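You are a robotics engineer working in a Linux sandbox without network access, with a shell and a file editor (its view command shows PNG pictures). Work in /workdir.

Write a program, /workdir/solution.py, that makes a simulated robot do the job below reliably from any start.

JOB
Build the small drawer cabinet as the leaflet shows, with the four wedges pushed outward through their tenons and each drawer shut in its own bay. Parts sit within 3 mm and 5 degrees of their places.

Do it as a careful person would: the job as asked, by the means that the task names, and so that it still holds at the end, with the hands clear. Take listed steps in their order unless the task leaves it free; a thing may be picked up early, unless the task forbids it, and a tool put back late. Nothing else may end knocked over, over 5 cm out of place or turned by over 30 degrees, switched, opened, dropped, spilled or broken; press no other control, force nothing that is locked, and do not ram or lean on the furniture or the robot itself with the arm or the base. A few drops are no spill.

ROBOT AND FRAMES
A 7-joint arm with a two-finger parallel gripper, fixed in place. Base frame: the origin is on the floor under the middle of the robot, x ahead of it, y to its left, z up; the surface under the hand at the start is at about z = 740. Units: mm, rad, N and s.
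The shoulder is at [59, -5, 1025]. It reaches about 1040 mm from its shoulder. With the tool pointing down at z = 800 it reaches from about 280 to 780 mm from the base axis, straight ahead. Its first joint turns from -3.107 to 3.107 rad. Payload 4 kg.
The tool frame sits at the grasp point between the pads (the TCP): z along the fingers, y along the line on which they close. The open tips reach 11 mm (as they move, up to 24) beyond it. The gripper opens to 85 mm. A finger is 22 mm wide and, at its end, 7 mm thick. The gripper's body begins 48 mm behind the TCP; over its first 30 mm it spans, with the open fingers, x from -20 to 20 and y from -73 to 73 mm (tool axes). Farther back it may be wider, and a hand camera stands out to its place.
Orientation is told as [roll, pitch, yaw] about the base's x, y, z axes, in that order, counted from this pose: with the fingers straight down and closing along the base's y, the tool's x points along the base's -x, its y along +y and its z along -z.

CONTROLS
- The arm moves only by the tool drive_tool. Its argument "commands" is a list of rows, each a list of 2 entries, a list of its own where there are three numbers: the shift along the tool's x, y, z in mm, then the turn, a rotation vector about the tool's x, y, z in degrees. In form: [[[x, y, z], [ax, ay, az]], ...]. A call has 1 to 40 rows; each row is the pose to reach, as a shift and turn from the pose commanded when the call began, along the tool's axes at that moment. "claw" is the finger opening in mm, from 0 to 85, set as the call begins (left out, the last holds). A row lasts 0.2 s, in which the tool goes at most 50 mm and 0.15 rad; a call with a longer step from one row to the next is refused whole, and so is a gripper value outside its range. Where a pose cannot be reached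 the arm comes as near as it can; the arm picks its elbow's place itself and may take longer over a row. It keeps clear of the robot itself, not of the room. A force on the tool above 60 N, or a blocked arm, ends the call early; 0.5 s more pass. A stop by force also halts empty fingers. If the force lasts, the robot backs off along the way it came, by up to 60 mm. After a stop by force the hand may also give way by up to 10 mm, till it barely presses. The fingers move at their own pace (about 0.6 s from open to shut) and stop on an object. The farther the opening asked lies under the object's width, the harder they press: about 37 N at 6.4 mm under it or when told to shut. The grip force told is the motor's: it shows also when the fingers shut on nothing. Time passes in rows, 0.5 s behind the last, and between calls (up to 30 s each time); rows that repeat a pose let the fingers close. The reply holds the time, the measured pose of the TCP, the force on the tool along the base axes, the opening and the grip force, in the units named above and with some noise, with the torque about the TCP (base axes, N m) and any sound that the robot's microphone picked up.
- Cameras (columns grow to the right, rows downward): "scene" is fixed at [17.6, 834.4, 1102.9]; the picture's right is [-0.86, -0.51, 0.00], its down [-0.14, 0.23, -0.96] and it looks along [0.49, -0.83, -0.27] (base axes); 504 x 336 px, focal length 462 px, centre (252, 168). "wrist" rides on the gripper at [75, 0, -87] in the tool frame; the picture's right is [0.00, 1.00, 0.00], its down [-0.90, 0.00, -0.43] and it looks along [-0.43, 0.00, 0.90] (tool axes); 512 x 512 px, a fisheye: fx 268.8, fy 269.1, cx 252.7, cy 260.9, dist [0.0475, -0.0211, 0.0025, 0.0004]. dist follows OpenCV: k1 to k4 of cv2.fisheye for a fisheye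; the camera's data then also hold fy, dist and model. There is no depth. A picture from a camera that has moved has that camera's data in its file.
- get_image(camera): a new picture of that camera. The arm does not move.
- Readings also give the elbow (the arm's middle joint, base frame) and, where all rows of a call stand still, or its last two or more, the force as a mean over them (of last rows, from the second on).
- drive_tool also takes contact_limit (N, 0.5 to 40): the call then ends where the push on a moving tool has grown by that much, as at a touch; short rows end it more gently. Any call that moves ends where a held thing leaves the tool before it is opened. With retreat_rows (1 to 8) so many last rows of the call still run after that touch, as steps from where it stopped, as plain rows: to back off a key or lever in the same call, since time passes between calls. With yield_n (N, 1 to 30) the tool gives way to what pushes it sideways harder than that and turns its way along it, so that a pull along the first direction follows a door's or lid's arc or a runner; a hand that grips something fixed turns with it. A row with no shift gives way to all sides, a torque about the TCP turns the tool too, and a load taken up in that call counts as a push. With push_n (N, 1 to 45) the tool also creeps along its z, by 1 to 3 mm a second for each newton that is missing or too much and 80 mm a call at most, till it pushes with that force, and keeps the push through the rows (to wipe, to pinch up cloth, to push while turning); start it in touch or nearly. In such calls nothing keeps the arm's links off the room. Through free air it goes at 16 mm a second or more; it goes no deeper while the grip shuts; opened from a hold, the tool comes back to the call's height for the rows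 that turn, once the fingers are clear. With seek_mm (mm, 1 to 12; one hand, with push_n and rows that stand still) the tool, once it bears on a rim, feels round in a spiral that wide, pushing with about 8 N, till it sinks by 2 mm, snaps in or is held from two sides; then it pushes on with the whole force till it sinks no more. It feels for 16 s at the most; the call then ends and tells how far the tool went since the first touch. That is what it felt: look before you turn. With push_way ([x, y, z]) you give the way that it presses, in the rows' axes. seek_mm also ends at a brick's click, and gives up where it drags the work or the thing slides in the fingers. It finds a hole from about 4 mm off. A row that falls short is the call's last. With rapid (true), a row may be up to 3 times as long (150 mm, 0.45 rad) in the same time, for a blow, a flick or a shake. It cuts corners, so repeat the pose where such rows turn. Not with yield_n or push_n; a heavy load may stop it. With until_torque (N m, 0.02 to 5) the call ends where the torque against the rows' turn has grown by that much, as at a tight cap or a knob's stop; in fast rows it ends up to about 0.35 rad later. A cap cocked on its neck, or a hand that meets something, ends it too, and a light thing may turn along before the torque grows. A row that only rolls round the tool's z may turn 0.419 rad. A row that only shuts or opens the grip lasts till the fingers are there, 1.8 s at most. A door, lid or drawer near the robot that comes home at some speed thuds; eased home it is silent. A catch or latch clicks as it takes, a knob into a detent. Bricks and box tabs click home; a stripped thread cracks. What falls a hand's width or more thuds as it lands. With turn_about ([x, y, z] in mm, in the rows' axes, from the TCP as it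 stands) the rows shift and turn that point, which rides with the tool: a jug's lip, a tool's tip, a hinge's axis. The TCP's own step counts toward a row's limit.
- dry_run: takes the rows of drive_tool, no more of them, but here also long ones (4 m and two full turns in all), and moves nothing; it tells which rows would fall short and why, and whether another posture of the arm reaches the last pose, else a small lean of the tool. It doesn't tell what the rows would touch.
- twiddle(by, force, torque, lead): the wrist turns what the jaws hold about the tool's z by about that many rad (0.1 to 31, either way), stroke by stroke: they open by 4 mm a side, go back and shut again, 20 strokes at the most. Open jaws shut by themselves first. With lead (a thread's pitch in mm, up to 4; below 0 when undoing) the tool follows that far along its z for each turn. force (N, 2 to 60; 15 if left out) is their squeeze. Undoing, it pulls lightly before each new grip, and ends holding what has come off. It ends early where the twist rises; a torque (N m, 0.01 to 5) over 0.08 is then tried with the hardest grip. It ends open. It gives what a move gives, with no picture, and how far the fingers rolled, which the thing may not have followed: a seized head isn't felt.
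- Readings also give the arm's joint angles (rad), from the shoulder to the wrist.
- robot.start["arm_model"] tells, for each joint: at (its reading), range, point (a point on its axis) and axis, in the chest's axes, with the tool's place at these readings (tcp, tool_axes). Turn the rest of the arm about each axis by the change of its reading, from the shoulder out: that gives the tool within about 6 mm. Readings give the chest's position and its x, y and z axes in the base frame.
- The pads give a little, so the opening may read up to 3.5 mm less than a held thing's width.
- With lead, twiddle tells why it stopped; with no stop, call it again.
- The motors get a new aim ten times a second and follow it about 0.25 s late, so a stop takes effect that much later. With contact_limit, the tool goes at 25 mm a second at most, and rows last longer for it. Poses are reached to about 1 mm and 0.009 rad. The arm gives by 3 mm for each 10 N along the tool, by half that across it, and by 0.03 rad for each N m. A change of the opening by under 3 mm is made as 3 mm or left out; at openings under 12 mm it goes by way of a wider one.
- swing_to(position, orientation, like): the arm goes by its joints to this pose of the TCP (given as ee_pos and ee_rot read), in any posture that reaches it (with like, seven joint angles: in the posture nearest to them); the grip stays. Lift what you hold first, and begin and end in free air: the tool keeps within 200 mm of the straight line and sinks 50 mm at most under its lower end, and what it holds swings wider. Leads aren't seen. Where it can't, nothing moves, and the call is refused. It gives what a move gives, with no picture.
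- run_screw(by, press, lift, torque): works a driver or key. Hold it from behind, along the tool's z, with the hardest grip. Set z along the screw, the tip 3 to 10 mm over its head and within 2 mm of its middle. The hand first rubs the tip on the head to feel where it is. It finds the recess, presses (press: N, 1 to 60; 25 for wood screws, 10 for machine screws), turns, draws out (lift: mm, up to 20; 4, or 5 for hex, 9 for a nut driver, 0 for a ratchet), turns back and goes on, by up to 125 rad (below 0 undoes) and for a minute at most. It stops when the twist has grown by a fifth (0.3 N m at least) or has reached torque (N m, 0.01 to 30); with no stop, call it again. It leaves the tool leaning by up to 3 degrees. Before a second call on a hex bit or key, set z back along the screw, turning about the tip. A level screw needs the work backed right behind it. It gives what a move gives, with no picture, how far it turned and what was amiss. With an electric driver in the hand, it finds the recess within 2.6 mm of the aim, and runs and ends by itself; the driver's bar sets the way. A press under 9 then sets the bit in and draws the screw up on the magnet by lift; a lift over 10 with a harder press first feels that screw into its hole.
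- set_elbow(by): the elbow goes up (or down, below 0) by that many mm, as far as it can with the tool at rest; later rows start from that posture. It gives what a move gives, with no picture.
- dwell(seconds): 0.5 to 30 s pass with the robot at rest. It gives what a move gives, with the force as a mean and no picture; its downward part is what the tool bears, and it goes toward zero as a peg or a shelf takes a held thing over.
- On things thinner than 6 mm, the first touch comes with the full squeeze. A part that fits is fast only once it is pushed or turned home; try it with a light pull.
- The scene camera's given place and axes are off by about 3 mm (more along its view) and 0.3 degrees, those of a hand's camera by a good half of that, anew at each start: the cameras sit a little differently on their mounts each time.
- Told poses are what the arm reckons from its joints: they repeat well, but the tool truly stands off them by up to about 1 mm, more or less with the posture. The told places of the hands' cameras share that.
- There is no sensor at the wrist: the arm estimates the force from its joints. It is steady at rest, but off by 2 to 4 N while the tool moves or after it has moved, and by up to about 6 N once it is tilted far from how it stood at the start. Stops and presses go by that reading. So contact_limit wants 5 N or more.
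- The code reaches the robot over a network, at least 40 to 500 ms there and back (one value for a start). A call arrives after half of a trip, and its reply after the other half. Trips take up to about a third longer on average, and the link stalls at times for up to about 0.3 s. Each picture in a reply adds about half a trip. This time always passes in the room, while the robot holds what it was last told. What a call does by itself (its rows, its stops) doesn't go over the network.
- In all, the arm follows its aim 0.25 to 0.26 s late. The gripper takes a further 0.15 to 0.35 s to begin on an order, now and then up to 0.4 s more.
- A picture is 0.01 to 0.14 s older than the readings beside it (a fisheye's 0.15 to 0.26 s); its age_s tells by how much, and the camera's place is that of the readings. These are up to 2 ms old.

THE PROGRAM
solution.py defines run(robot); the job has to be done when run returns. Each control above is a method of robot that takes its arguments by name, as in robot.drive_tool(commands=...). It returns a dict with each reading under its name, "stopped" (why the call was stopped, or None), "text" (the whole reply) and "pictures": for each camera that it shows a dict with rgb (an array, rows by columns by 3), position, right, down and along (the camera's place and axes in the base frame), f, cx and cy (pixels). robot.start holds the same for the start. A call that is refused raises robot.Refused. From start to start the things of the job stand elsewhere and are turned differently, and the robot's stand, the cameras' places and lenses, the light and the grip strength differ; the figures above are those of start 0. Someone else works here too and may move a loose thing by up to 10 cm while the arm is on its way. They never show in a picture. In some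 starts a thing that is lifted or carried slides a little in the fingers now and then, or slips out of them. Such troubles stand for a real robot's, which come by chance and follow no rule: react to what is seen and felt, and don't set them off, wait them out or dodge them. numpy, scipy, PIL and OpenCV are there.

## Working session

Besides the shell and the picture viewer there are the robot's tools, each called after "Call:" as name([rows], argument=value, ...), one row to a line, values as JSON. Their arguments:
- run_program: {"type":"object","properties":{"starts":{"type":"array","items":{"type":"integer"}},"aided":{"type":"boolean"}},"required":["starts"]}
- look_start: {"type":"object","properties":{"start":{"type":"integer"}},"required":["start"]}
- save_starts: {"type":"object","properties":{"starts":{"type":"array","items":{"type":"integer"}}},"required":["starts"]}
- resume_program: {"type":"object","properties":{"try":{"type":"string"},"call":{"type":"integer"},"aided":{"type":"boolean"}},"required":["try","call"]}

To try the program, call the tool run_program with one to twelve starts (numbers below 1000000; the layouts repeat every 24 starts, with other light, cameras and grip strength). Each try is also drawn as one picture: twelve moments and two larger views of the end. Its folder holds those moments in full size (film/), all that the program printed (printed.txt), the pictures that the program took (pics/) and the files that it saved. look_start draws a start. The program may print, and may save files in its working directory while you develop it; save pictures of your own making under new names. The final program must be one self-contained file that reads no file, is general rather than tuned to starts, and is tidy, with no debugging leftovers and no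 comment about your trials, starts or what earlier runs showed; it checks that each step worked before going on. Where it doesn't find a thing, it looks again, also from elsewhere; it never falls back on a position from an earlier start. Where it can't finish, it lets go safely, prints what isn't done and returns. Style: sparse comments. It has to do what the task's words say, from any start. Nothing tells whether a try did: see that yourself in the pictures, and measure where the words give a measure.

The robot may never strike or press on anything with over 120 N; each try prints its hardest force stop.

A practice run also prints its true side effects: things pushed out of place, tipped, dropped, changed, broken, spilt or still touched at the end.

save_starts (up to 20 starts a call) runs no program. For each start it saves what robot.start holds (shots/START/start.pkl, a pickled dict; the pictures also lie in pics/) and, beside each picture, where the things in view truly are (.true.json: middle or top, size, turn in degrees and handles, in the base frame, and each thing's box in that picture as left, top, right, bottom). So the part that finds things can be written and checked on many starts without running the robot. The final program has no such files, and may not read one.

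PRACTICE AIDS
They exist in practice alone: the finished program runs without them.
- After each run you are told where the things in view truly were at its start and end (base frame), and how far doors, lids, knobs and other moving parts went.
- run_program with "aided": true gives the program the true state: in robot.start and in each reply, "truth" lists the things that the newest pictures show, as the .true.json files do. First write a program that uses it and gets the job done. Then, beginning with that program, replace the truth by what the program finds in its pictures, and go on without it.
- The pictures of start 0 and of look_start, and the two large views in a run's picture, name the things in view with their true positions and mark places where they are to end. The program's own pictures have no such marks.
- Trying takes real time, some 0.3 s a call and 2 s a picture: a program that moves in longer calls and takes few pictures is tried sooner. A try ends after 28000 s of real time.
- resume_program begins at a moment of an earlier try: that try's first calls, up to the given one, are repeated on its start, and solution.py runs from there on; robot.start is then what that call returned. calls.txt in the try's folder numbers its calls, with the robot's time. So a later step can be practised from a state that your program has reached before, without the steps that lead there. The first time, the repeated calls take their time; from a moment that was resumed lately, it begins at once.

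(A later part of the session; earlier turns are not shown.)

```bash
cd /workdir && cat src/e_plan*
```

```text
# ---------------------------------------------------------------- grips and seats

# the tool's pose in the part's frame, the offset from which the open fingers come, and the part's axis that is up
Grip = namedtuple('Grip', 'T away width opening cost up', defaults=[Z])


def grip_options(kind, base, headings, width, openings, options, rest=np.eye(4)):
    """Each option: offset towards the camera's side, height of the fingertips, tilt in degrees and cost."""
    grips, height = [], apply(rest, SHAPES[kind].corners)[:, 2].max()
    for heading, (offset, low, tilt, cost), (k, opening) in itertools.product(headings, options, enumerate(openings)):
        h, t, reach = np.radians(heading), np.radians(tilt), tip_reach(width)
        ahead = np.array([np.cos(h), np.sin(h), 0])
        at = (*base, low + reach * np.cos(t) + 11 * abs(np.sin(t))) + ahead * (offset - (reach - 8) * np.sin(t))
        away = Z * max(40.0, height - low + 14)
        if kind == 'back' and tilt < 0:
            away = ahead * (130 - offset) + 8 * Z
        grips.append(Grip(inv(rest) @ tool_pose(*at, h, t), away, width, opening, cost + 0.6 * k, rest[2, :3]))
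    return grips


def tilted(offset, low, tilts, cost=0.0):
    return [(offset, low, tilt, cost + abs(tilt) / 25) for tilt in tilts]


LENGTHWISE, CROSSWISE = (0, 180), (90, -90)
CARRY_ONLY = 10.0


def side_grips(inward):
    return [grip for heading, cost in ((inward, 0), (inward + 180, 1.5))
            for grip in grip_options('left side', (0, 0), [heading], 66, (80,), tilted(0, 155, (0, 12, -10), cost))]


def fallen_grips(kind, which, point, axis, width, low, tilts, cost=CARRY_ONLY):
    """Grips along an axis of a part that lies in one of its other rests."""
    grips = []
    for rest in (RESTS[kind][k] for k in which):
        x, y, _ = rest[:3, :3] @ axis
        headings = np.degrees(np.arctan2(y, x)) + np.array(CROSSWISE)
        grips += grip_options(kind, apply(rest, point)[:2], headings, width, [min(85, width + 14)],
                              tilted(0, low, tilts, cost), rest)
    return grips


DRAWER_GRIPS = [grip for base, headings, width, openings, options in (
    ((0, -26), (-90,), 58, (74, 68), [(0, 9, -24, 0), (0, 9, -32, 0.6), (-2, 9, -18, 0.6)]),
    ((0, -26), (90,), 58, (74, 68), [(0, 9, 48, 1.5), (0, 9, 58, 2)]),
    ((0, 0), CROSSWISE, 58, (74, 68), tilted(0, 14, (0, 20, 40, 55), 2)),
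    ((-27, 0), CROSSWISE, 4, (18,), tilted(0, 20, (0, 25, 50), 4)),
    ((27, 0), CROSSWISE, 4, (18,), tilted(0, 20, (0, 25, 50), 4)),
    ((0, -36), LENGTHWISE, 6, (18,), tilted(0, 27, (0, 25, 50), 4)))
    for grip in grip_options(DRAWERS[0], base, headings, width, openings, options)]
GRIPS = {
    'plinth': grip_options('plinth', (0, -2.5), CROSSWISE, 59.2, (62.2,), [(0, 18.3, 0, 0)]),
    'left side': side_grips(0), 'right side': side_grips(180),
    'back': grip_options('back', (0, 0), LENGTHWISE, 6, (22,),
                         [(45, 94, 0, 0.6), (25, 95, -15, 0), (18, 96, -24, 0.5), (12, 96, -30, 1)]),
    'divider': grip_options('divider', (0, 0), CROSSWISE, 9, (22,),
                            [(0, 19, 0, 0), (0, 19, -15, 0.7), (-16, 18, 33, 1), (-20, 18, 27, 1.3),
                             (-16, 18, 45, 2), (-8, 22, 18, 1), (-8, 23, 33, 1.6), (20, 19, 0, 0.8), (-20, 19, 0, 1),
                             (14, 19, -15, 1)]),
    'shelf': grip_options('shelf', (0, -36), LENGTHWISE, 6, (20,), tilted(-12, 10.5, (0,)) + tilted(0, 10.5, (15, 30, 45))),
    'top': (grip_options('top', (0, 0), LENGTHWISE, 12, (28,), tilted(0, 16, (0, 15, 30, 45)))
            + grip_options('top', (0, 0), CROSSWISE, 66, (80,), tilted(0, 15, (0, 20, 35, 45, 55, 62), 1))),
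    'wedge': (grip_options('wedge', (0, -16), [90], 10, (24, 18), tilted(0, 2, (0, 12, -12, 25, 40, 52)))
              + grip_options('wedge', (0, -16), [-90], 10, (24, 18), tilted(0, 2, (0, 12, 25, 40, 52), CARRY_ONLY))
              + grip_options('wedge', (0, 0), LENGTHWISE, 48, (62,), tilted(0, 2, (0, 25, 40, 52), CARRY_ONLY + 2))),
    **dict.fromkeys(DRAWERS, DRAWER_GRIPS)}
ROLLS = (0, 25, 46, 55, 65, -27, -36, -44)
for kinds, *how in ((('left side', 'right side'), (0, 1), (0, 0, 170), Y, 66, 1.5, (55, 63, 70), 2),
                    (('left side', 'right side'), (0, 1), (0, 0, 170), Y, 66, 1.5, (0, 25, -25)),
                    (('divider',), (1,), (0, 0, 24.5), Y, 72, 1.5, ROLLS),
                    (('divider',), (1,), (0, 0, 24.5), Z, 49, 1.5, (0, 25, 50)),
                    (('divider',), (2,), (0, 0, 24.5), X, 9, 26, ROLLS),
                    (('wedge',), (1, 2), (0, 0, 7), Y, 48, 1.5, (0, 25, 58, 65, 72)),
                    (('wedge',), (1, 2), (0, -10, 7), Z, 14, 1.5, (0, 25, 50)),
                    (('wedge',), (3,), (0, 0, 6), Y, 48, 1.5, (0, 25, 58, 65, 72)),
                    (('wedge',), (3,), (0, -16, 6), X, 10, 1.5, (0, 25, 50)),
                    (DRAWERS, (1, 2), (0, 0, 20), Y, 78, 37, ROLLS),
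                    (DRAWERS, (3,), (0, 0, 20), X, 58, 32, ROLLS),
                    (DRAWERS, (4,), (0, 0, 20), X, 58, 12, ROLLS)):
    GRIPS.update({kind: GRIPS[kind] + fallen_grips(kind, *how) for kind in kinds})


def grips_for(kind, T):
    """The grips for a part that lies like this, the cheapest first."""
    return sorted((grip for grip in GRIPS[kind] if lean_of(T, grip.up) < 48), key=lambda grip: grip.cost)


def hand_at(T, grip, offset):
    """The tool's pose for a grip, drawn off by an offset that counts as if the part stood upright."""
    G, way = T @ grip.T, apply(frame(yaw=yaw_of(T)), offset)
    return shifted(G, way - G[:3, 1] * (G[:3, 1] @ way))


def headroom(rest, grip):
    """How far over a rest a part that was taken lying otherwise has to be let go, for the hand to stay clear."""
    if lean_of(rest, grip.up) < 48:
        return 0.0
    balls = moved_balls(rest @ grip.T, gripper_balls(grip.width))
    return max(0.0, 2.5 - (balls[:, 2] - balls[:, 3]).min()) if abs((rest @ grip.T)[2, 1]) < 0.2 else np.inf


def pusher(gap, y, z, tilt, cost):
    """A way to push a drawer, with the fingertips' leading corner at y, z in the drawer's frame."""
    T = tool_pose(0, 0, 0, -np.pi / 2, np.radians(tilt))
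    return Grip(shifted(T, (0, y, z) - apply(T, (-11, 0, tip_reach(gap)))), -62 * Y, gap, gap, cost)


PUSHERS = [pusher(26, -39, 18, -36, 0), pusher(26, -39, 16, -30, 0.3), pusher(26, -39, 20, -45, 0.6),
           *[pusher(0, -55, 14, tilt, 1.5) for tilt in (-16, -22, -30)]]

# a part's pose in the plinth's frame, the turns that leave it the same, and offsets on its way in:
# where it waits, where it is lined up, and where it is let go
Seat = namedtuple('Seat', 'index name kind T turns wait ready free way')


def seats():
    def seat(name, kind, x, y, z, wait, ready, turns=(0,), yaw=0, free=(0, 0, 0)):
        way = unit(np.subtract(free, ready)).round()
        return Seat(0, name, kind, frame((x, y, 24 + z), yaw), turns, *np.array([wait, ready, free, way], float))

    steps = [seat(kind, kind, x, 0, 0, (0, 0, 34), (0, 0, 19)) for kind, x in (('right side', 105), ('left side', -105))]
    steps.append(seat('back', 'back', 0, 37, 0, (0, 12, 164), (0, -0.7, 159), LENGTHWISE))
    steps += [seat('bottom divider', 'divider', x, -2.5, -7, (0, -10, 22), (0, -0.3, 11), LENGTHWISE) for x in (34.5, -34.5)]
    for level, z in (('lower', 42), ('upper', 97)):
        steps.append(seat(level + ' shelf', 'shelf', 0, -6, z, (0, -98, 0), (0, -83, 0), free=(0, -0.8, 0)))
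        steps.append(seat(level + ' divider', 'divider', 0, -2.5, z + 5, (0, -10, 30), (0, 0, 22), LENGTHWISE))
    steps.append(seat('top', 'top', 0, 0, 151.2, (0, -105, 56), (0, 0, 43), LENGTHWISE))
    steps += [seat('wedge', 'wedge', 101 * k, y, 163.2, (-35 * k, 0, 34), (-34 * k, 0, 0), yaw=-90 * k)
              for y in (20, -20) for k in (1, -1)]
    steps += [seat(kind, kind, x, -5, 0, (0, -93, 8), (0, -84, 1), free=(0, -38, 0))
              for kind, x in zip(DRAWERS, (-69, 0, 69))]
    return [step._replace(index=k) for k, step in enumerate(steps)]


def entry_poses(seat):
    """From where a part is lined up to where it is guided. The back goes in one corner after the other."""
    if seat.kind == 'back':
        steps = (-2, -0.7, 159, 2), (-2, -0.7, 151, 2), (1.8, -0.5, 151, 2), (1.8, -0.5, 143.5, 2), (0, -0.2, 138, 0)
        return [seat.T @ frame(step[:3], rot=spin(Y * np.radians(step[3]))) for step in steps]
    depths = (0, 18) if (seat.free - seat.ready) @ seat.way > 25 else (0,)
    return [shifted(seat.T, seat.ready + depth * seat.way) for depth in depths]


def assembly(filled):
    return joined([(SHAPES['plinth'], frame())] + [(SHAPES[seat.kind], seat.T) for seat in filled])


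SEATS = seats()
STAGES = [assembly(SEATS[:k]) for k in range(len(SEATS) + 1)]
PUSHED = ('shelf', *DRAWERS)


class Thing:
    def __init__(self, kind, T, shape=None, racked=False):
        self.kind, self.shape, self.T = kind, shape or SHAPES[kind], T
        self.racked, self.lost, self.origin = racked, False, T

    def boxes(self):
        return [(self.T, box) for box in self.shape.boxes]

    @property
    def centre(self):
        return apply(self.T, self.shape.middle)


def release_opening(grip):
    return min(grip.opening, grip.width + 8)


def seat_pose(site, seat, turn, offset):
    return site @ shifted(seat.T @ frame(yaw=turn), offset)


class Layout:
    """What is known to stand where, and what the arm can do there. A price tells how awkward that is."""

    def __init__(self, chain):
        self.chain, self.things, self.cabinet, self.room = chain, [], None, None
        self.walls, self.furniture = [(frame((0, 0, TABLE)), (-2000, 2000, -2000, 2000, -100, 270))], []

    def furnish(self, room):
        """The rack is fixed to the table, so it tells where the table's edges, the walls and the stores are."""
        self.room = room
        self.walls = [(room, box) for box in ((-2000, 2000, -2000, 2000, -100, 0), (860, 1000, -2000, 2000, 0, 1500),
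                                              (-2000, 2000, 470, 600, 0, 1500))]
        self.furniture = [(room, (-700, -280, -150, 130, 0, 45)), (room, (-700, -420, 170, 470, 0, 270))]
        self.furniture += [(room @ T, box) for kind, T in STANDS for box in SHAPES[kind].boxes]

    def cover(self, *without):
        return self.furniture + [box for thing in self.things if thing not in without for box in thing.boxes()]

    def solids(self, *without, extra=()):
        return Boxes(self.walls + self.cover(*without) + list(extra))

    def on_table(self, shape, T):
        corners = apply(inv(self.room) @ T, shape.corners)
        return (corners[:, :2] > (-270, -222)).all() and (corners[:, :2] < (840, 400)).all()

    def fallen(self, thing):
        """Whether a loose thing does not stand upright on the table."""
        return not thing.racked and (lean_of(thing.T) > 2 or abs(thing.T[2, 3] - self.room[2, 3]) > 2)

    def hazard(self, points):
        """How bad a fall from these points would be: worse from high up, and near the table's edge."""
        _, y, height = np.moveaxis(apply(inv(self.room), points), -1, 0)
        return height / 150 + 4 * np.clip((0.4 * height - y - 200) / 80, 0, 1)

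    def surfaces(self, thing, point, reach):
        """The table round a point, and the broad tops of other things there."""
        x, y, _ = apply(inv(self.room), point)
        found = [(self.room, (max(-290, x - reach), min(865, x + reach), max(-240, y - reach), min(465, y + reach)))]
        for T, (x0, x1, y0, y1, _, z) in self.cover(thing):
            near = Boxes([(T, (x0, x1, y0, y1, z - 400, z + 400))]).distance(point[None]).min() < reach - 30
            if near and min(x1 - x0, y1 - y0) > 35 and lean_of(T) < 5:
                found.append((T @ frame(Z * z), (x0 - 25, x1 + 25, y0 - 25, y1 + 25)))
        return found

    def price(self, solids, poses, gap, least):
        slack = min(self.chain.slack(T) for T in poses)
        if slack < 3:
            return np.inf
        clearance = solids.clearance(np.vstack([moved_balls(T, gripper_balls(gap)) for T in poses]), least + 3)
        return max(0, 30 - slack) / 15 + (least + 3 - clearance) / 3 if clearance >= least else np.inf

    def pick_price(self, T, grip, solids, least=1.0):
        poses = [hand_at(T, grip, offset) for offset in (25 * Z, *np.linspace(grip.away, 0 * Z, 4))]
        return self.price(solids, poses, grip.opening, least)

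    def picks(self, thing, solids):
        """The grips that a thing can be carried by, each with its price."""
        picks = [(grip.cost % CARRY_ONLY / 2 + self.pick_price(thing.T, grip, solids), grip)
                 for grip in grips_for(thing.kind, thing.T)]
        return [pick for pick in picks if pick[0] < np.inf]

    def seat_price(self, site, seat, turn, grip, solids):
        poses = [seat_pose(site, seat, turn, offset) @ grip.T
                 for offset in (seat.wait, *np.linspace(seat.ready, seat.free, 4))]
        price = self.price(solids, poses, grip.width, 0.8)
        return price + self.price(solids, poses[-1:], release_opening(grip), 0.3) / 2 if price < np.inf else price

    def pushers(self, site, seat, solids):
        """The ways to push a drawer or a shelf home, the cheapest first."""
        grips = [grip for grip in PUSHERS if grip.width or seat.kind in DRAWERS]
        prices = [grip.cost + self.price(solids, [site @ seat.T @ shifted(grip.T, offset)
                                                  for offset in np.linspace(grip.away, -3 * Y, 4)], grip.width, 0.8)
                  for grip in grips]
        return [grips[k] for k in np.argsort(prices) if prices[k] < np.inf]

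    def plans(self, T, site, seat, solids, count=3, rest=np.eye(4)):
        """The cheapest ways to take a part from a pose (None: from anywhere, in a rest) straight to its seat."""
        plans = []
        if seat.kind in DRAWERS and not self.pushers(site, seat, solids):
            return plans
        for grip in grips_for(seat.kind, rest if T is None else T):
            if grip.cost >= (plans[count - 1][0] if len(plans) >= count else np.inf) or grip.cost >= CARRY_ONLY:
                break
            price = grip.cost + (0 if T is None else self.pick_price(T, grip, solids))
            for turn in seat.turns if price < np.inf else ():
                total = price + self.seat_price(site, seat, turn, grip, solids)
                if total < np.inf:
                    plans = sorted(plans + [(total, grip, turn)], key=lambda plan: plan[0])
        return plans

    def cheapest(self, T, site, seat, solids):
        return min((plan[0] for plan in self.plans(T, site, seat, solids, 1)), default=np.inf)

    def queue(self, kind, site):
        """The things of a kind in the order of use: those that the growing cabinet would hem in come first."""
        return sorted((t for t in self.things if t.kind == kind),
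                      key=lambda t: np.linalg.norm(t.centre - site[:3, 3]) + 1000 * t.racked)

    def way_in(self, site, seat):
        """The balls of a part on its way to the seat."""
        return np.vstack([moved_balls(seat_pose(site, seat, 0, offset), SHAPES[seat.kind].balls())
                          for offset in (seat.wait, seat.ready)])

    def site_price(self, site):
        """How awkward the whole job is with the plinth here, if the loose parts were out of the way."""
        racked, total = [t for t in self.things if t.racked], 0.0
        for seat in SEATS[-3:] + SEATS[:-3]:
            stage, options = Thing('plinth', site, STAGES[seat.index]), []
            for part in [t for t in self.queue(seat.kind, site) if t in racked] or [None]:
                others = [box for t in racked if t is not part and seat.kind not in DRAWERS for box in t.boxes()]
                if Boxes(self.furniture + others).clearance(self.way_in(site, seat)) > 4:
                    solids = Boxes(self.walls + self.furniture + others + stage.boxes())
                    options += [(price, part) for price, _, _ in self.plans(part and part.T, site, seat, solids, 1)]
                if options:
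                    break
            if not options:
                return np.inf
            total, racked = total + options[0][0], [t for t in racked if t is not options[0][1]]
        return total

    def crowd(self, balls, margin, *without):
        """The loose things that lie within a margin of the balls."""
        return [t for t in self.things
                if not t.racked and t not in without and Boxes(t.boxes()).clearance(balls) < margin]

    def site(self):
        """The best place to move the plinth to, its price and the grip for it."""
        plinth, balls = self.cabinet, SHAPES['plinth'].balls()
        loose = [t for t in self.things if not t.racked]
        fixed, solids, here = Boxes(self.cover(*loose)), self.solids(*loose), inv(self.room) @ plinth.T
        small, large = (Boxes([box for t in loose if t is not plinth and (t.kind == 'wedge') == wedge
                               for box in t.boxes()]) for wedge in (True, False))
        grips = [grip for _, grip in self.picks(plinth, self.solids(plinth))]
        sites, best = [], (np.inf, None, None)
        for x, y, yaw in grid(span(-100, 125, 25), span(-100, 80, 20), span(-50, 50, 10)):
            site = self.room @ frame(here[:3, 3] + (x, y, 0), yaw)
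            body = moved_balls(site, balls)
            if self.on_table(SHAPES['plinth'], site) and fixed.clearance(body, 12) >= 12:
                crowded = 3 * (small.clearance(body, 9) < 9) + 7 * (large.clearance(body, 9) < 9)
                sites.append((np.hypot(x, y) / 40 + abs(yaw) / 20 + crowded, site))
        for effort, site in sorted(sites, key=lambda pair: pair[0]):
            if effort + 9 > best[0]:
                break
            carries = [(self.pick_price(site, grip, solids), grip) for grip in grips]
            price, grip = min(carries, key=lambda pair: pair[0], default=(np.inf, None))
            if price < np.inf:
                best = min(best, (effort + self.site_price(site), site, grip), key=lambda option: option[0])
        return best

    def spot(self, thing, seat, site, held=None):
        """A free place from where a thing can get on to its seat, as near upright as can be, and the grip for it."""
        stage = Thing('plinth', site, STAGES[seat.index])
        lane = [(site, (-135, 135, -165 if seat.kind in DRAWERS else -65, 65, 0, 30))]
        now, later = self.solids(thing), self.solids(thing, self.cabinet, extra=stage.boxes())
        picks = [(0, held)] if held else self.picks(thing, now)
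        for rest in sorted(RESTS[thing.kind], key=lambda rest: round(lean_of(rest) / 90)):
            better = [other for other in RESTS[thing.kind] if lean_of(other) < lean_of(rest) - 45]
            onward = [plan[1] for plan in self.plans(None, site, seat, Boxes(self.walls + stage.boxes()), 4, rest)]
            onward += [grip for grip in grips_for(thing.kind, rest) if any(headroom(r, grip) < 10 for r in better)]
            carries = [(price, grip, headroom(rest, grip)) for price, grip in picks if headroom(rest, grip) < 10]
            if carries and onward and lean_of(rest) < lean_of(thing.T) + 45:
                T, grip = self.place(thing, rest, carries, onward, Boxes(self.cover(thing) + lane), now, later)
                if grip:
                    return T, grip
        raise Trouble(f'there is no way to move the {thing.kind} on')

    def place(self, thing, rest, carries, onward, taken, now, later):
        places = apply(self.room, grid(span(-240, 810, 25), span(-195, 330, 25), [0]))
        efforts = np.array([np.linalg.norm(p - thing.T[:3, 3]) / 200 + abs(self.chain.polar(p)[0] - 560) / 120
                            for p in places]) + self.hazard(places + 100 * Z) / 2
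        width = np.ptp(apply(rest, thing.shape.corners), axis=0)[:2].min()
        roomy = taken.distance(places + 10 * Z).min(0) > width / 2 + 16
        balls, best = thing.shape.balls(), (np.inf, None, None)
        least = min(price + drop / 3 for price, _, drop in carries) + min(grip.cost % CARRY_ONLY for grip in onward)
        for effort, place in sorted(zip(efforts[roomy], places[roomy].tolist()))[:400]:
            if effort + least > best[0] - 1:
                break
            for yaw in range(0, 360, 30):
                T = frame(place, yaw_of(self.room) + yaw) @ rest
                gap = taken.clearance(moved_balls(T, balls))
                if gap < 14 or not self.on_table(thing.shape, T):
                    continue
                final = min(grip.cost % CARRY_ONLY + self.pick_price(T, grip, later) for grip in onward)
                for price, grip, drop in carries:
                    price += effort + final + drop / 3 + (30 - gap) / 12
                    if price < best[0]:
                        price += self.pick_price(shifted(T, Z * drop), grip, now)
                        best = min(best, (price, shifted(T, Z * drop), grip), key=lambda spot: spot[0])
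        return best[1:]
```

```bash
cd /workdir && cat src/f_hand*
```

```text
# ---------------------------------------------------------------- looking and handling

CLOUD = Shape((-130, 130, -130, 130, 0, 60))
LOOSE = ('plinth', 'top', 'shelf', 'shelf', *DRAWERS, 'wedge', 'wedge', 'wedge', 'wedge')


class Worker:
    """Moves about, keeps the layout up to date, and takes and sets down things."""

    def __init__(self, robot):
        self.arm = Arm(robot)
        self.chain, self.layout = self.arm.chain, Layout(self.arm.chain)
        self.finder = self.held = self.grip = self.gripped = self.hold = self.feet = None

    def planner(self, opening=None):
        gaps = {round(min(self.arm.gap, 85))} | ({round(opening)} if opening is not None else set())
        body = [gripper_balls(gap) for gap in gaps]
        if not self.held:
            return Planner(self.chain, self.layout.solids(), np.vstack(body), 45)
        body.append(moved_balls(self.hold, self.held.shape.balls()))
        return Planner(self.chain, self.layout.solids(self.held), np.vstack(body), 32, self.layout.hazard)

    def reach(self, T, then=(), opening=None, easy=False):
        """Goes to a pose if there is a way."""
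        self.arm.raise_elbow()
        poses = self.planner(opening).route(self.arm.q, self.arm.aim, T, then, easy)
        if poses is None:
            return False
        arrived = self.arm.glide(poses, **({} if opening is None else {'claw': float(opening)}))
        if self.arm.reply['stopped']:
            raise Trouble('the arm was stopped on its way')
        self.arm.settle()
        return arrived

    def unwind(self):
        """Takes the hand high up, and the arm back to its usual posture."""
        arm = self.arm
        azimuth, (heading, tilt) = self.chain.polar(arm.aim[:3, 3])[1], tool_state(arm.aim)[3:]
        for radius in (440, 340, 520):
            high = self.lookout(azimuth, radius, 1130, 0)
            if self.held:
                high = tool_pose(*high[:2, 3], 1180, heading, tilt / 3)
            planner = self.planner()
            poses = planner.route(arm.q, arm.aim, high) or planner.route(None, arm.aim, high)
            if poses and arm.glide(poses):
                with contextlib.suppress(arm.robot.Refused):
                    return arm.swing(high)

    def go(self, T, then=(), opening=None):
        if not self.reach(T, then, opening):
            note('no route', pose(T), self.arm.q)  # dbg
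            self.unwind()
            if not self.reach(T, then, opening):
                raise Trouble('the arm finds no way')

    def lookout(self, azimuth, radius, height, tilt):
        return tool_pose(*self.chain.place(radius, azimuth), height, azimuth, np.radians(tilt))

    def scan(self, xs, radius, height, tilt):
        """Pictures from above, in the directions of these places along the table."""
        views = []
        for x in xs:
            azimuth = self.chain.polar(apply(self.layout.room, (x, 0, 0)))[1]
            if self.reach(self.lookout(azimuth, radius, height, tilt), opening=0):
                views.append(self.arm.look())
        return views

    def outlooks(self, thing, distance, earlier, across, side):
        """Poses from where a thing shows well, the best first."""
        planner, cover = self.planner(), self.layout.cover(thing, self.held)
        points = apply(thing.T, grid(*np.linspace(thing.shape.lo + 3, thing.shape.hi - 3, 3).T))
        centre, azimuth, options = thing.centre, self.chain.polar(thing.centre)[1], []
        for turn, tilt, scale in itertools.product(range(-150, 181, 30), (-20, 0, 20, 40, 58), (1, 1.3, 1.7)):
            T = tool_pose(0, 0, 0, azimuth + np.radians(turn), np.radians(tilt))
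            T = shifted(T, centre - apply(T, (75 - 0.11 * distance * scale, 0, distance * scale - 87)))
            if self.chain.slack(T) < 8 or planner.clearance(T, 20) < 20:
                continue
            eye = (T @ self.arm.hand_eye)[:3, 3]
            shift, angle = apart(self.arm.aim, T)
            held = [(T @ self.hold, box) for box in self.held.shape.boxes] if self.held else []
            price = shift / 500 + angle / 150 + abs(turn) / 300 + abs(tilt) / 70 + 2 * scale
            price += 6 * Boxes(cover + held).hide(eye, points).mean()
            price += sum(2.5 * np.exp(-(apart(view.tool, T)[1] / 60) ** 2) for view in earlier)
            if across is not None:
                price += 5 * max(0, 0.55 - abs(unit(eye - centre) @ across))
            if side is not None:
                price += 4 * np.arccos(unit(eye - centre) @ unit(side))
            options.append((price, T))
        return [T for _, T in sorted(options, key=lambda option: option[0])]

    def watch(self, thing, distance, earlier=(), across=None, side=None):
        """A picture of a thing from near by, taken otherwise than the earlier ones."""
        for count in (5, 15):
            poses = self.outlooks(thing, distance, earlier, across, side)[:count]
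            for easy, T in itertools.product((True, False), poses):
                if self.reach(T, opening=None if self.held or self.arm.gap < 32 else 0, easy=easy):
                    view = self.arm.look()
                    if self.held:
                        self.held.T = view.tool @ self.hold
                    return view
            note('no view')  # dbg
            self.unwind()
        raise Trouble(f'no view of the {thing.kind}')

    def calibrate(self):
        arm = self.arm
        arm.move(shifted(arm.aim, Z * max(0, 1090 - arm.aim[2, 3])), claw=85.0)
        arm.swing(self.lookout(np.radians(30), 400, 1120, 10))
        for azimuth in (50, 10, 70, None):
            if arm.calibrate(arm.look()):
                return
            if azimuth is None:
                raise Failure('the fingers do not show in the hand camera')
            self.go(self.lookout(np.radians(azimuth), 490, 1120, 12))

    def find_rack(self):
        arm, views = self.arm, []
        for azimuth in (30, 62, 5, 95, -25):
            self.go(self.lookout(np.radians(azimuth), 490, 1120, 12), opening=0)
            views.append(arm.look())
            self.finder = Finder(views)
            found = views[1:] and self.finder.find(views, 'kit', (frame((0, 0, TABLE)), (-400, 1000, -800, 1000)), [], 8)
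            if found:
                return views, frame((*found[0].T[:2, 3], TABLE), yaw_of(found[0].T))
        raise Trouble('the rack is nowhere to be seen')

    def collect(self, views, kinds):
        """Adds the things of these kinds that the views show, and returns the kinds that are still missing."""
        layout, missing = self.layout, []
        for kind in dict.fromkeys(kinds):
            need = kinds.count(kind)
            fits = self.finder.find(views, kind, (layout.room, (-280, 860, -240, 400)), layout.cover(), need + 2)
            layout.things += [Thing(kind, fit.T) for fit in fits[:need]]
            missing += [kind] * (need - len(fits))
        return missing

    def sweeps(self):
        """Pictures of the whole table, from one side after another."""
        views = []
        for xs, *stance in (((-120, 120, 330, 520), 660, 1050, 22), ((600, 350, 100, -150), 430, 1060, 5),
                            ((-200, 0, 220, 420, 640), 610, 1000, 45), ((680, 430, 200, -50), 590, 1010, 0)):
            views = views[-5:] + self.scan(xs, *stance)
            yield views

    def hunt(self, kinds):
        for views in self.sweeps() if kinds else ():
            kinds = self.collect(views, kinds)
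            if not kinds:
                return
        if kinds:
            raise Trouble('not found: ' + ', '.join(kinds))

    def survey(self):
        layout = self.layout
        views, room = self.find_rack()
        layout.furnish(room)
        layout.things = [Thing(kind, room @ T, racked=True) for kind, T in RACKED]
        layout.walls.append((room, (320, 860, 150, 470, 0, 270)))
        views += self.scan((-100, 130, 360, 600), 590, 1090, 14)
        self.hunt(self.collect(views, ['plinth']))
        plinth = layout.cabinet = layout.things[-1]
        self.inspect(plinth)
        note('height', plinth.T[2, 3])  # dbg
        if abs(plinth.T[2, 3] - TABLE) < 2.5:
            plinth.T = level(plinth.T, room)
        self.finder.depth_doubt = 0.0
        layout.furnish(Fit(views, SHAPES['kit'], level(room, plinth.T), spread(5, 5, 0, 0, 0, 1), plinth.boxes()).T)
        layout.things = [Thing(kind, layout.room @ T, racked=True) for kind, T in RACKED] + [plinth]
        missing = self.collect(views, LOOSE[1:-4])
        layout.furniture += self.finder.leaflet(views, layout.room, layout.cover())
        self.hunt(missing + self.collect(views, LOOSE[-4:]))
        for thing in layout.things:  # dbg
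            note(thing.kind, pose(inv(layout.room) @ thing.T), versus(thing))  # dbg

    def follow(self, thing, views, reach=6.0):
        """Measures a thing that should be about where it was. Tells whether it is."""
        size = np.linalg.norm((thing.shape.hi - thing.shape.lo)[:2])
        limits = sliding(thing.T, reach, self.finder.depth_doubt, min(8.0, 110 * reach / size))
        if thing.racked:
            limits = spread(2.5 * reach if thing.kind == 'back' else 2.5, 2.5, 0.3, 0.7, 0.7, 1.5)
        fit = Fit(views, thing.shape, thing.T, limits, self.layout.cover(thing), (0, 0, 0) if thing.racked else None)
        note('follow', thing.kind, round(fit.score, 2), fit.count, pose(inv(thing.T) @ fit.T), versus(thing, fit.T))  # dbg
        if fit.score > (0.33 if thing.racked or self.layout.fallen(thing) else 0.45) and fit.count > 20:
            thing.T = fit.T
            return True
        return False

    def refind(self, thing, view):
        """Looks round the place where a loose thing was."""
        area = frame((*thing.T[:2, 3], self.layout.room[2, 3])), (-220, 220, -220, 220)
        fits = self.finder.find([view], thing.kind, area, self.layout.cover(thing))
        if fits:
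            note('moved', thing.kind, pose(inv(thing.T) @ fits[0].T))  # dbg
            thing.T = fits[0].T
        return bool(fits)

    def review(self, view, *without):
        """Follows the loose things that a picture shows well."""
        for thing in self.layout.things:
            if thing.racked or thing in without or thing.shape is not SHAPES[thing.kind] or self.layout.fallen(thing):
                continue
            points = apply(thing.T, grid(*np.linspace(thing.shape.lo, thing.shape.hi, 4).T[:2], [thing.shape.hi[2] / 2]))
            if (np.linalg.norm(thing.centre - view.eye) < 330
                    and view.sees(points, Boxes(self.layout.cover(thing))).mean() > 0.9):
                if not self.follow(thing, [view], 4.0):
                    self.refind(thing, view)

    def inspect(self, thing):
        """Looks at a thing from near by until its place and its front are sure."""
        size, views = thing.shape.size, []
        if thing.lost:
            self.seek(thing)
        if self.layout.fallen(thing) and not self.finder.depth_doubt:
            return
        for _ in range(4):
            across = {'wedge': thing.T[:3, 0], 'plinth': thing.T[:3, 1]}.get(thing.kind)
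            view = self.watch(thing, max(150, 0.8 * size), views, across)
            views.append(view)
            if not self.follow(thing, [view]):
                if thing.racked or not self.refind(thing, view):
                    wide = self.watch(thing, 330, views)
                    if thing.racked or not self.refind(thing, wide):
                        continue
                views = []
                continue
            self.review(view, thing)
            if thing.kind not in MARKS and thing.kind != 'wedge':
                return
            fit = self.finder.prove(views, thing.kind, thing.T, self.layout.cover(thing), 4.0)
            note('inspect', thing.kind, round(fit.score, 2), round(fit.lead, 2), versus(thing, fit.T))  # dbg
            if fit.score > 0.45 and fit.lead > 0.07:
                thing.T = fit.T
                return
        thing.lost = True
        raise Trouble(f'the {thing.kind} is not where it was')

    def slots(self, thing):
        """The free places in the rack that a part fits in."""
        poses = [self.layout.room @ T for kind, T in RACKED if kind == thing.kind]
        return [T for T in poses if all(apart(T, other.T)[0] > 9 for other in self.layout.things if other is not thing)]

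    def locate(self, thing, views, point, reach, tries, passed=()):
        layout = self.layout
        slots = [T for T in self.slots(thing) if np.linalg.norm((T[:3, 3] - point)[:2]) < reach]
        return self.finder.locate(views, thing.kind, layout.surfaces(thing, point, reach),
                                  layout.cover(thing) + list(passed), layout.solids(thing), slots, tries)

    def examine(self, thing):
        """Measures a fallen part from two or three sides. Tells whether it is there."""
        size, views = thing.shape.size, []
        axes = [thing.T[:3, k] for k in np.argsort(thing.shape.hi - thing.shape.lo) if abs(thing.T[2, k]) < 0.7]
        for side in (axes[0], -axes[0], axes[-1], -axes[-1]):
            views.append(self.watch(thing, max(150, 0.9 * size), views, side=Z + 0.6 * side))
            if len(views) > 1:
                fits = self.locate(thing, views, thing.centre, size / 2 + 45, 40)
                note('examine', [(round(float(f.merit), 2), round(float(f.score), 2), round(float(f.colour), 1), pose(f.T).round().tolist()) for f in fits[:2]], fits and versus(thing, fits[0].T))  # dbg
                if not fits or fits[0].merit < 0.45:
                    return False
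                best, thing.T = fits[0], fits[0].T
                rival = max((fit.merit for fit in fits if lean_of(fit.T, best.T[2, :3]) > 45), default=0)
                if best.score > 0.5 and best.merit > rival + 0.08:
                    break
        thing.racked = best.ground is None and lean_of(best.T) < 10
        return best.score > 0.4

    def seek(self, thing):
        """Finds a part that may have fallen, and may lie anyhow and on top of other things."""
        layout, passed = self.layout, []
        last = frame((*thing.centre[:2], layout.room[2, 3]))
        if self.arm.aim[2, 3] < TABLE + 160:
            self.unwind()

        def nearby():
            views = []
            for _ in range(3):
                views.append(self.watch(thing, 300, views, side=None if views else Z))
                yield views

        thing.T, thing.shape, thing.racked = last, CLOUD, False
        for views, reach in itertools.chain(((v, 240) for v in nearby()), ((v, 1200) for v in self.sweeps())):
            thing.shape = SHAPES[thing.kind]
            for fit in self.locate(thing, views, last[:3, 3], reach, 10, passed)[:1]:
                thing.T = fit.T
                if fit.merit > 0.42:
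                    if self.examine(thing):
                        thing.lost = False
                        return
                    passed += [(fit.T, box) for box in thing.shape.boxes]
            thing.T, thing.shape = last, CLOUD
        raise Failure(f'the {thing.kind} has fallen and is nowhere to be seen')

    def take(self, thing, grip, squared=False):
        """Grips a thing. With squared, the fingers stand as if it were level."""
        def poses():
            T = level(thing.T, thing.T) if squared else thing.T
            return T, hand_at(T, grip, grip.away), T @ grip.T

        arm, (planned, above, G) = self.arm, poses()
        self.go(above, [G], grip.opening)
        view = arm.look()
        there = self.follow(thing, [view], 4.0)
        if not there or apart(planned, thing.T)[0] > 5:
            thing.lost = not there and self.layout.fallen(thing)
            raise Trouble(f'the {thing.kind} has moved')
        self.review(view, thing)
        T, above, G = poses()
        if self.layout.pick_price(T, grip, self.layout.solids(thing), -0.5) == np.inf:
            raise Trouble(f'something is in the way of the {thing.kind}')
        if arm.drive([above] + line(above, G, 5) + [G], contact_limit=12.0):
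            reached = arm.tool
            arm.claw(0)
            note('gripped', thing.kind, 'gap', arm.gap, 'off', pose(inv(G) @ reached), 'F', arm.force)  # dbg
            if abs(arm.gap - grip.width) < 3:
                self.held, self.grip = thing, grip
                if not squared:
                    thing.origin = thing.T
                self.hold = self.gripped = shifted(inv(grip.T), (inv(reached) @ G)[:3, 3] * (1, 0, 1))
                self.feet = self.see_feet(arm.look()) if thing.kind == 'back' else {}
                return
        arm.claw(grip.opening)
        arm.move(above)
        thing.lost = True
        raise Trouble(f'the {thing.kind} could not be gripped')

    def lift(self):
        arm = self.arm
        height = next((h for h in (60, 40) if self.chain.slack(shifted(arm.aim, Z * h)) > 10), 25)
        low, high = shifted(arm.aim, Z * 20), shifted(arm.aim, Z * height)
        arm.glide(line(arm.aim, low, 7) + line(low, high, 15))
        self.check_grip()
        if self.held.kind == 'back' and self.see_held(arm.look()) < 0.3:
            raise Trouble('the back has slid in the fingers')

    def gripping(self):
        return self.held is not None and abs(self.arm.gap - self.grip.width) < 3

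    def check_grip(self):
        if not self.gripping():
            raise Trouble(f'the {self.held.kind} has slipped out')

    def see_feet(self, view):
        """For each lower corner of the held back that shows: how much of an edge there is, by offset."""
        cover = self.layout.cover(self.held) + gripper_boxes(view.tool, view.gap)
        found = [Edges(view.of_hand(), foot, view.tool @ self.gripped, cover, 16) for foot in FEET]
        return {k: gaussian_filter1d(e.peaks()[0].mean(0), 1.5) for k, e in enumerate(found) if e.count > 3}

    def has_slid(self, view):
        """Whether a corner of the held back shows elsewhere than when it was gripped."""
        feet = self.see_feet(view)
        for k in feet.keys() & self.feet.keys():
            offsets = np.linspace(-16, 16, len(feet[k]))
            alike = np.correlate(feet[k], self.feet[k] * np.exp(-0.5 * (offsets / 6) ** 2), 'same')
            note('foot', k, offsets[alike.argmax()], (alike[np.abs(offsets) <= 1].max() * 100).round(1), (alike.max() * 100).round(1), offsets[self.feet[k].argmax()], self.feet[k].max().round(2), offsets[feet[k].argmax()], feet[k].max().round(2))  # dbg
            if alike[np.abs(offsets) <= 1].max() < 0.25 * alike.max():
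                return True
        return False

    def see_held(self, view, reach=9.0):
        """Measures how the held thing lies in the fingers, which leave it free only in the plane of the pads."""
        self.check_grip()
        thing, closing = self.held, np.abs(self.grip.T[:3, 1]).round()
        T, pivot = view.tool @ self.gripped, inv(self.gripped)[:3, 3]
        cover = self.layout.cover(thing) + gripper_boxes(view.tool, view.gap)

        def fitted(shifts, turn, coarse):
            limits = spread(*np.where(closing, 0.6, shifts), *np.where(closing, turn, 0.25))
            return Fit([view.of_hand()], thing.shape, T, limits, cover, pivot, coarse)

        edge_on = thing.kind in EDGE_ON and self.grip.width < 10
        if edge_on or thing.kind == 'wedge':
            fit, wide = fitted((1.2, 1.2, 0), 0, False), fitted((0, reach, 0), 0, thing.kind == 'wedge')
        else:
            fit, wide = fitted(1.2, 0.8, False), fitted(reach, 9, True)
        note('held', thing.kind, round(fit.score, 2), round(wide.score, 2), fit.count, pose(inv(T) @ fit.T), pose(inv(T) @ wide.T), versus(thing, fit.T), 'nominal', versus(thing, T))  # dbg
        if not edge_on and wide.score > fit.score + 0.05:
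            fit, self.gripped = wide, inv(view.tool) @ wide.T
        thing.T = fit.T if fit.score > 0.25 else T
        self.hold = inv(view.tool) @ thing.T
        return fit.score

    def let_go(self, way):
        arm, thing = self.arm, self.held
        thing.T, self.held = arm.tool @ self.hold, None
        arm.claw(release_opening(self.grip))
        arm.glide(line(arm.aim, shifted(arm.aim, way * 0.3), 8) + line(shifted(arm.aim, way * 0.3), shifted(arm.aim, way), 20))

    def set_down(self, T, height=45):
        arm, thing, rolled = self.arm, self.held, self.grip.up[2] < 0.5
        self.go(shifted(T, Z * height) @ inv(self.hold), [T @ inv(self.hold)])
        self.check_grip()
        view = arm.look()
        if not rolled:
            self.see_held(view)
        thing.T = view.tool @ self.hold
        self.review(view, thing)
        low = shifted(T, -Z * 0.7) @ inv(self.hold)
        arm.move(shifted(low, Z * (height - 20)), 15)
        arm.drive(line(arm.aim, low, 4) + [low], contact_limit=12.0)
        self.check_grip()
        self.let_go((hand_at(T, self.grip, self.grip.away) - T @ self.grip.T)[:3, 3])
        thing.T, thing.lost = T, rolled

    def carry(self, thing, grip, T):
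        self.take(thing, grip)
        self.lift()
        self.set_down(T)
```

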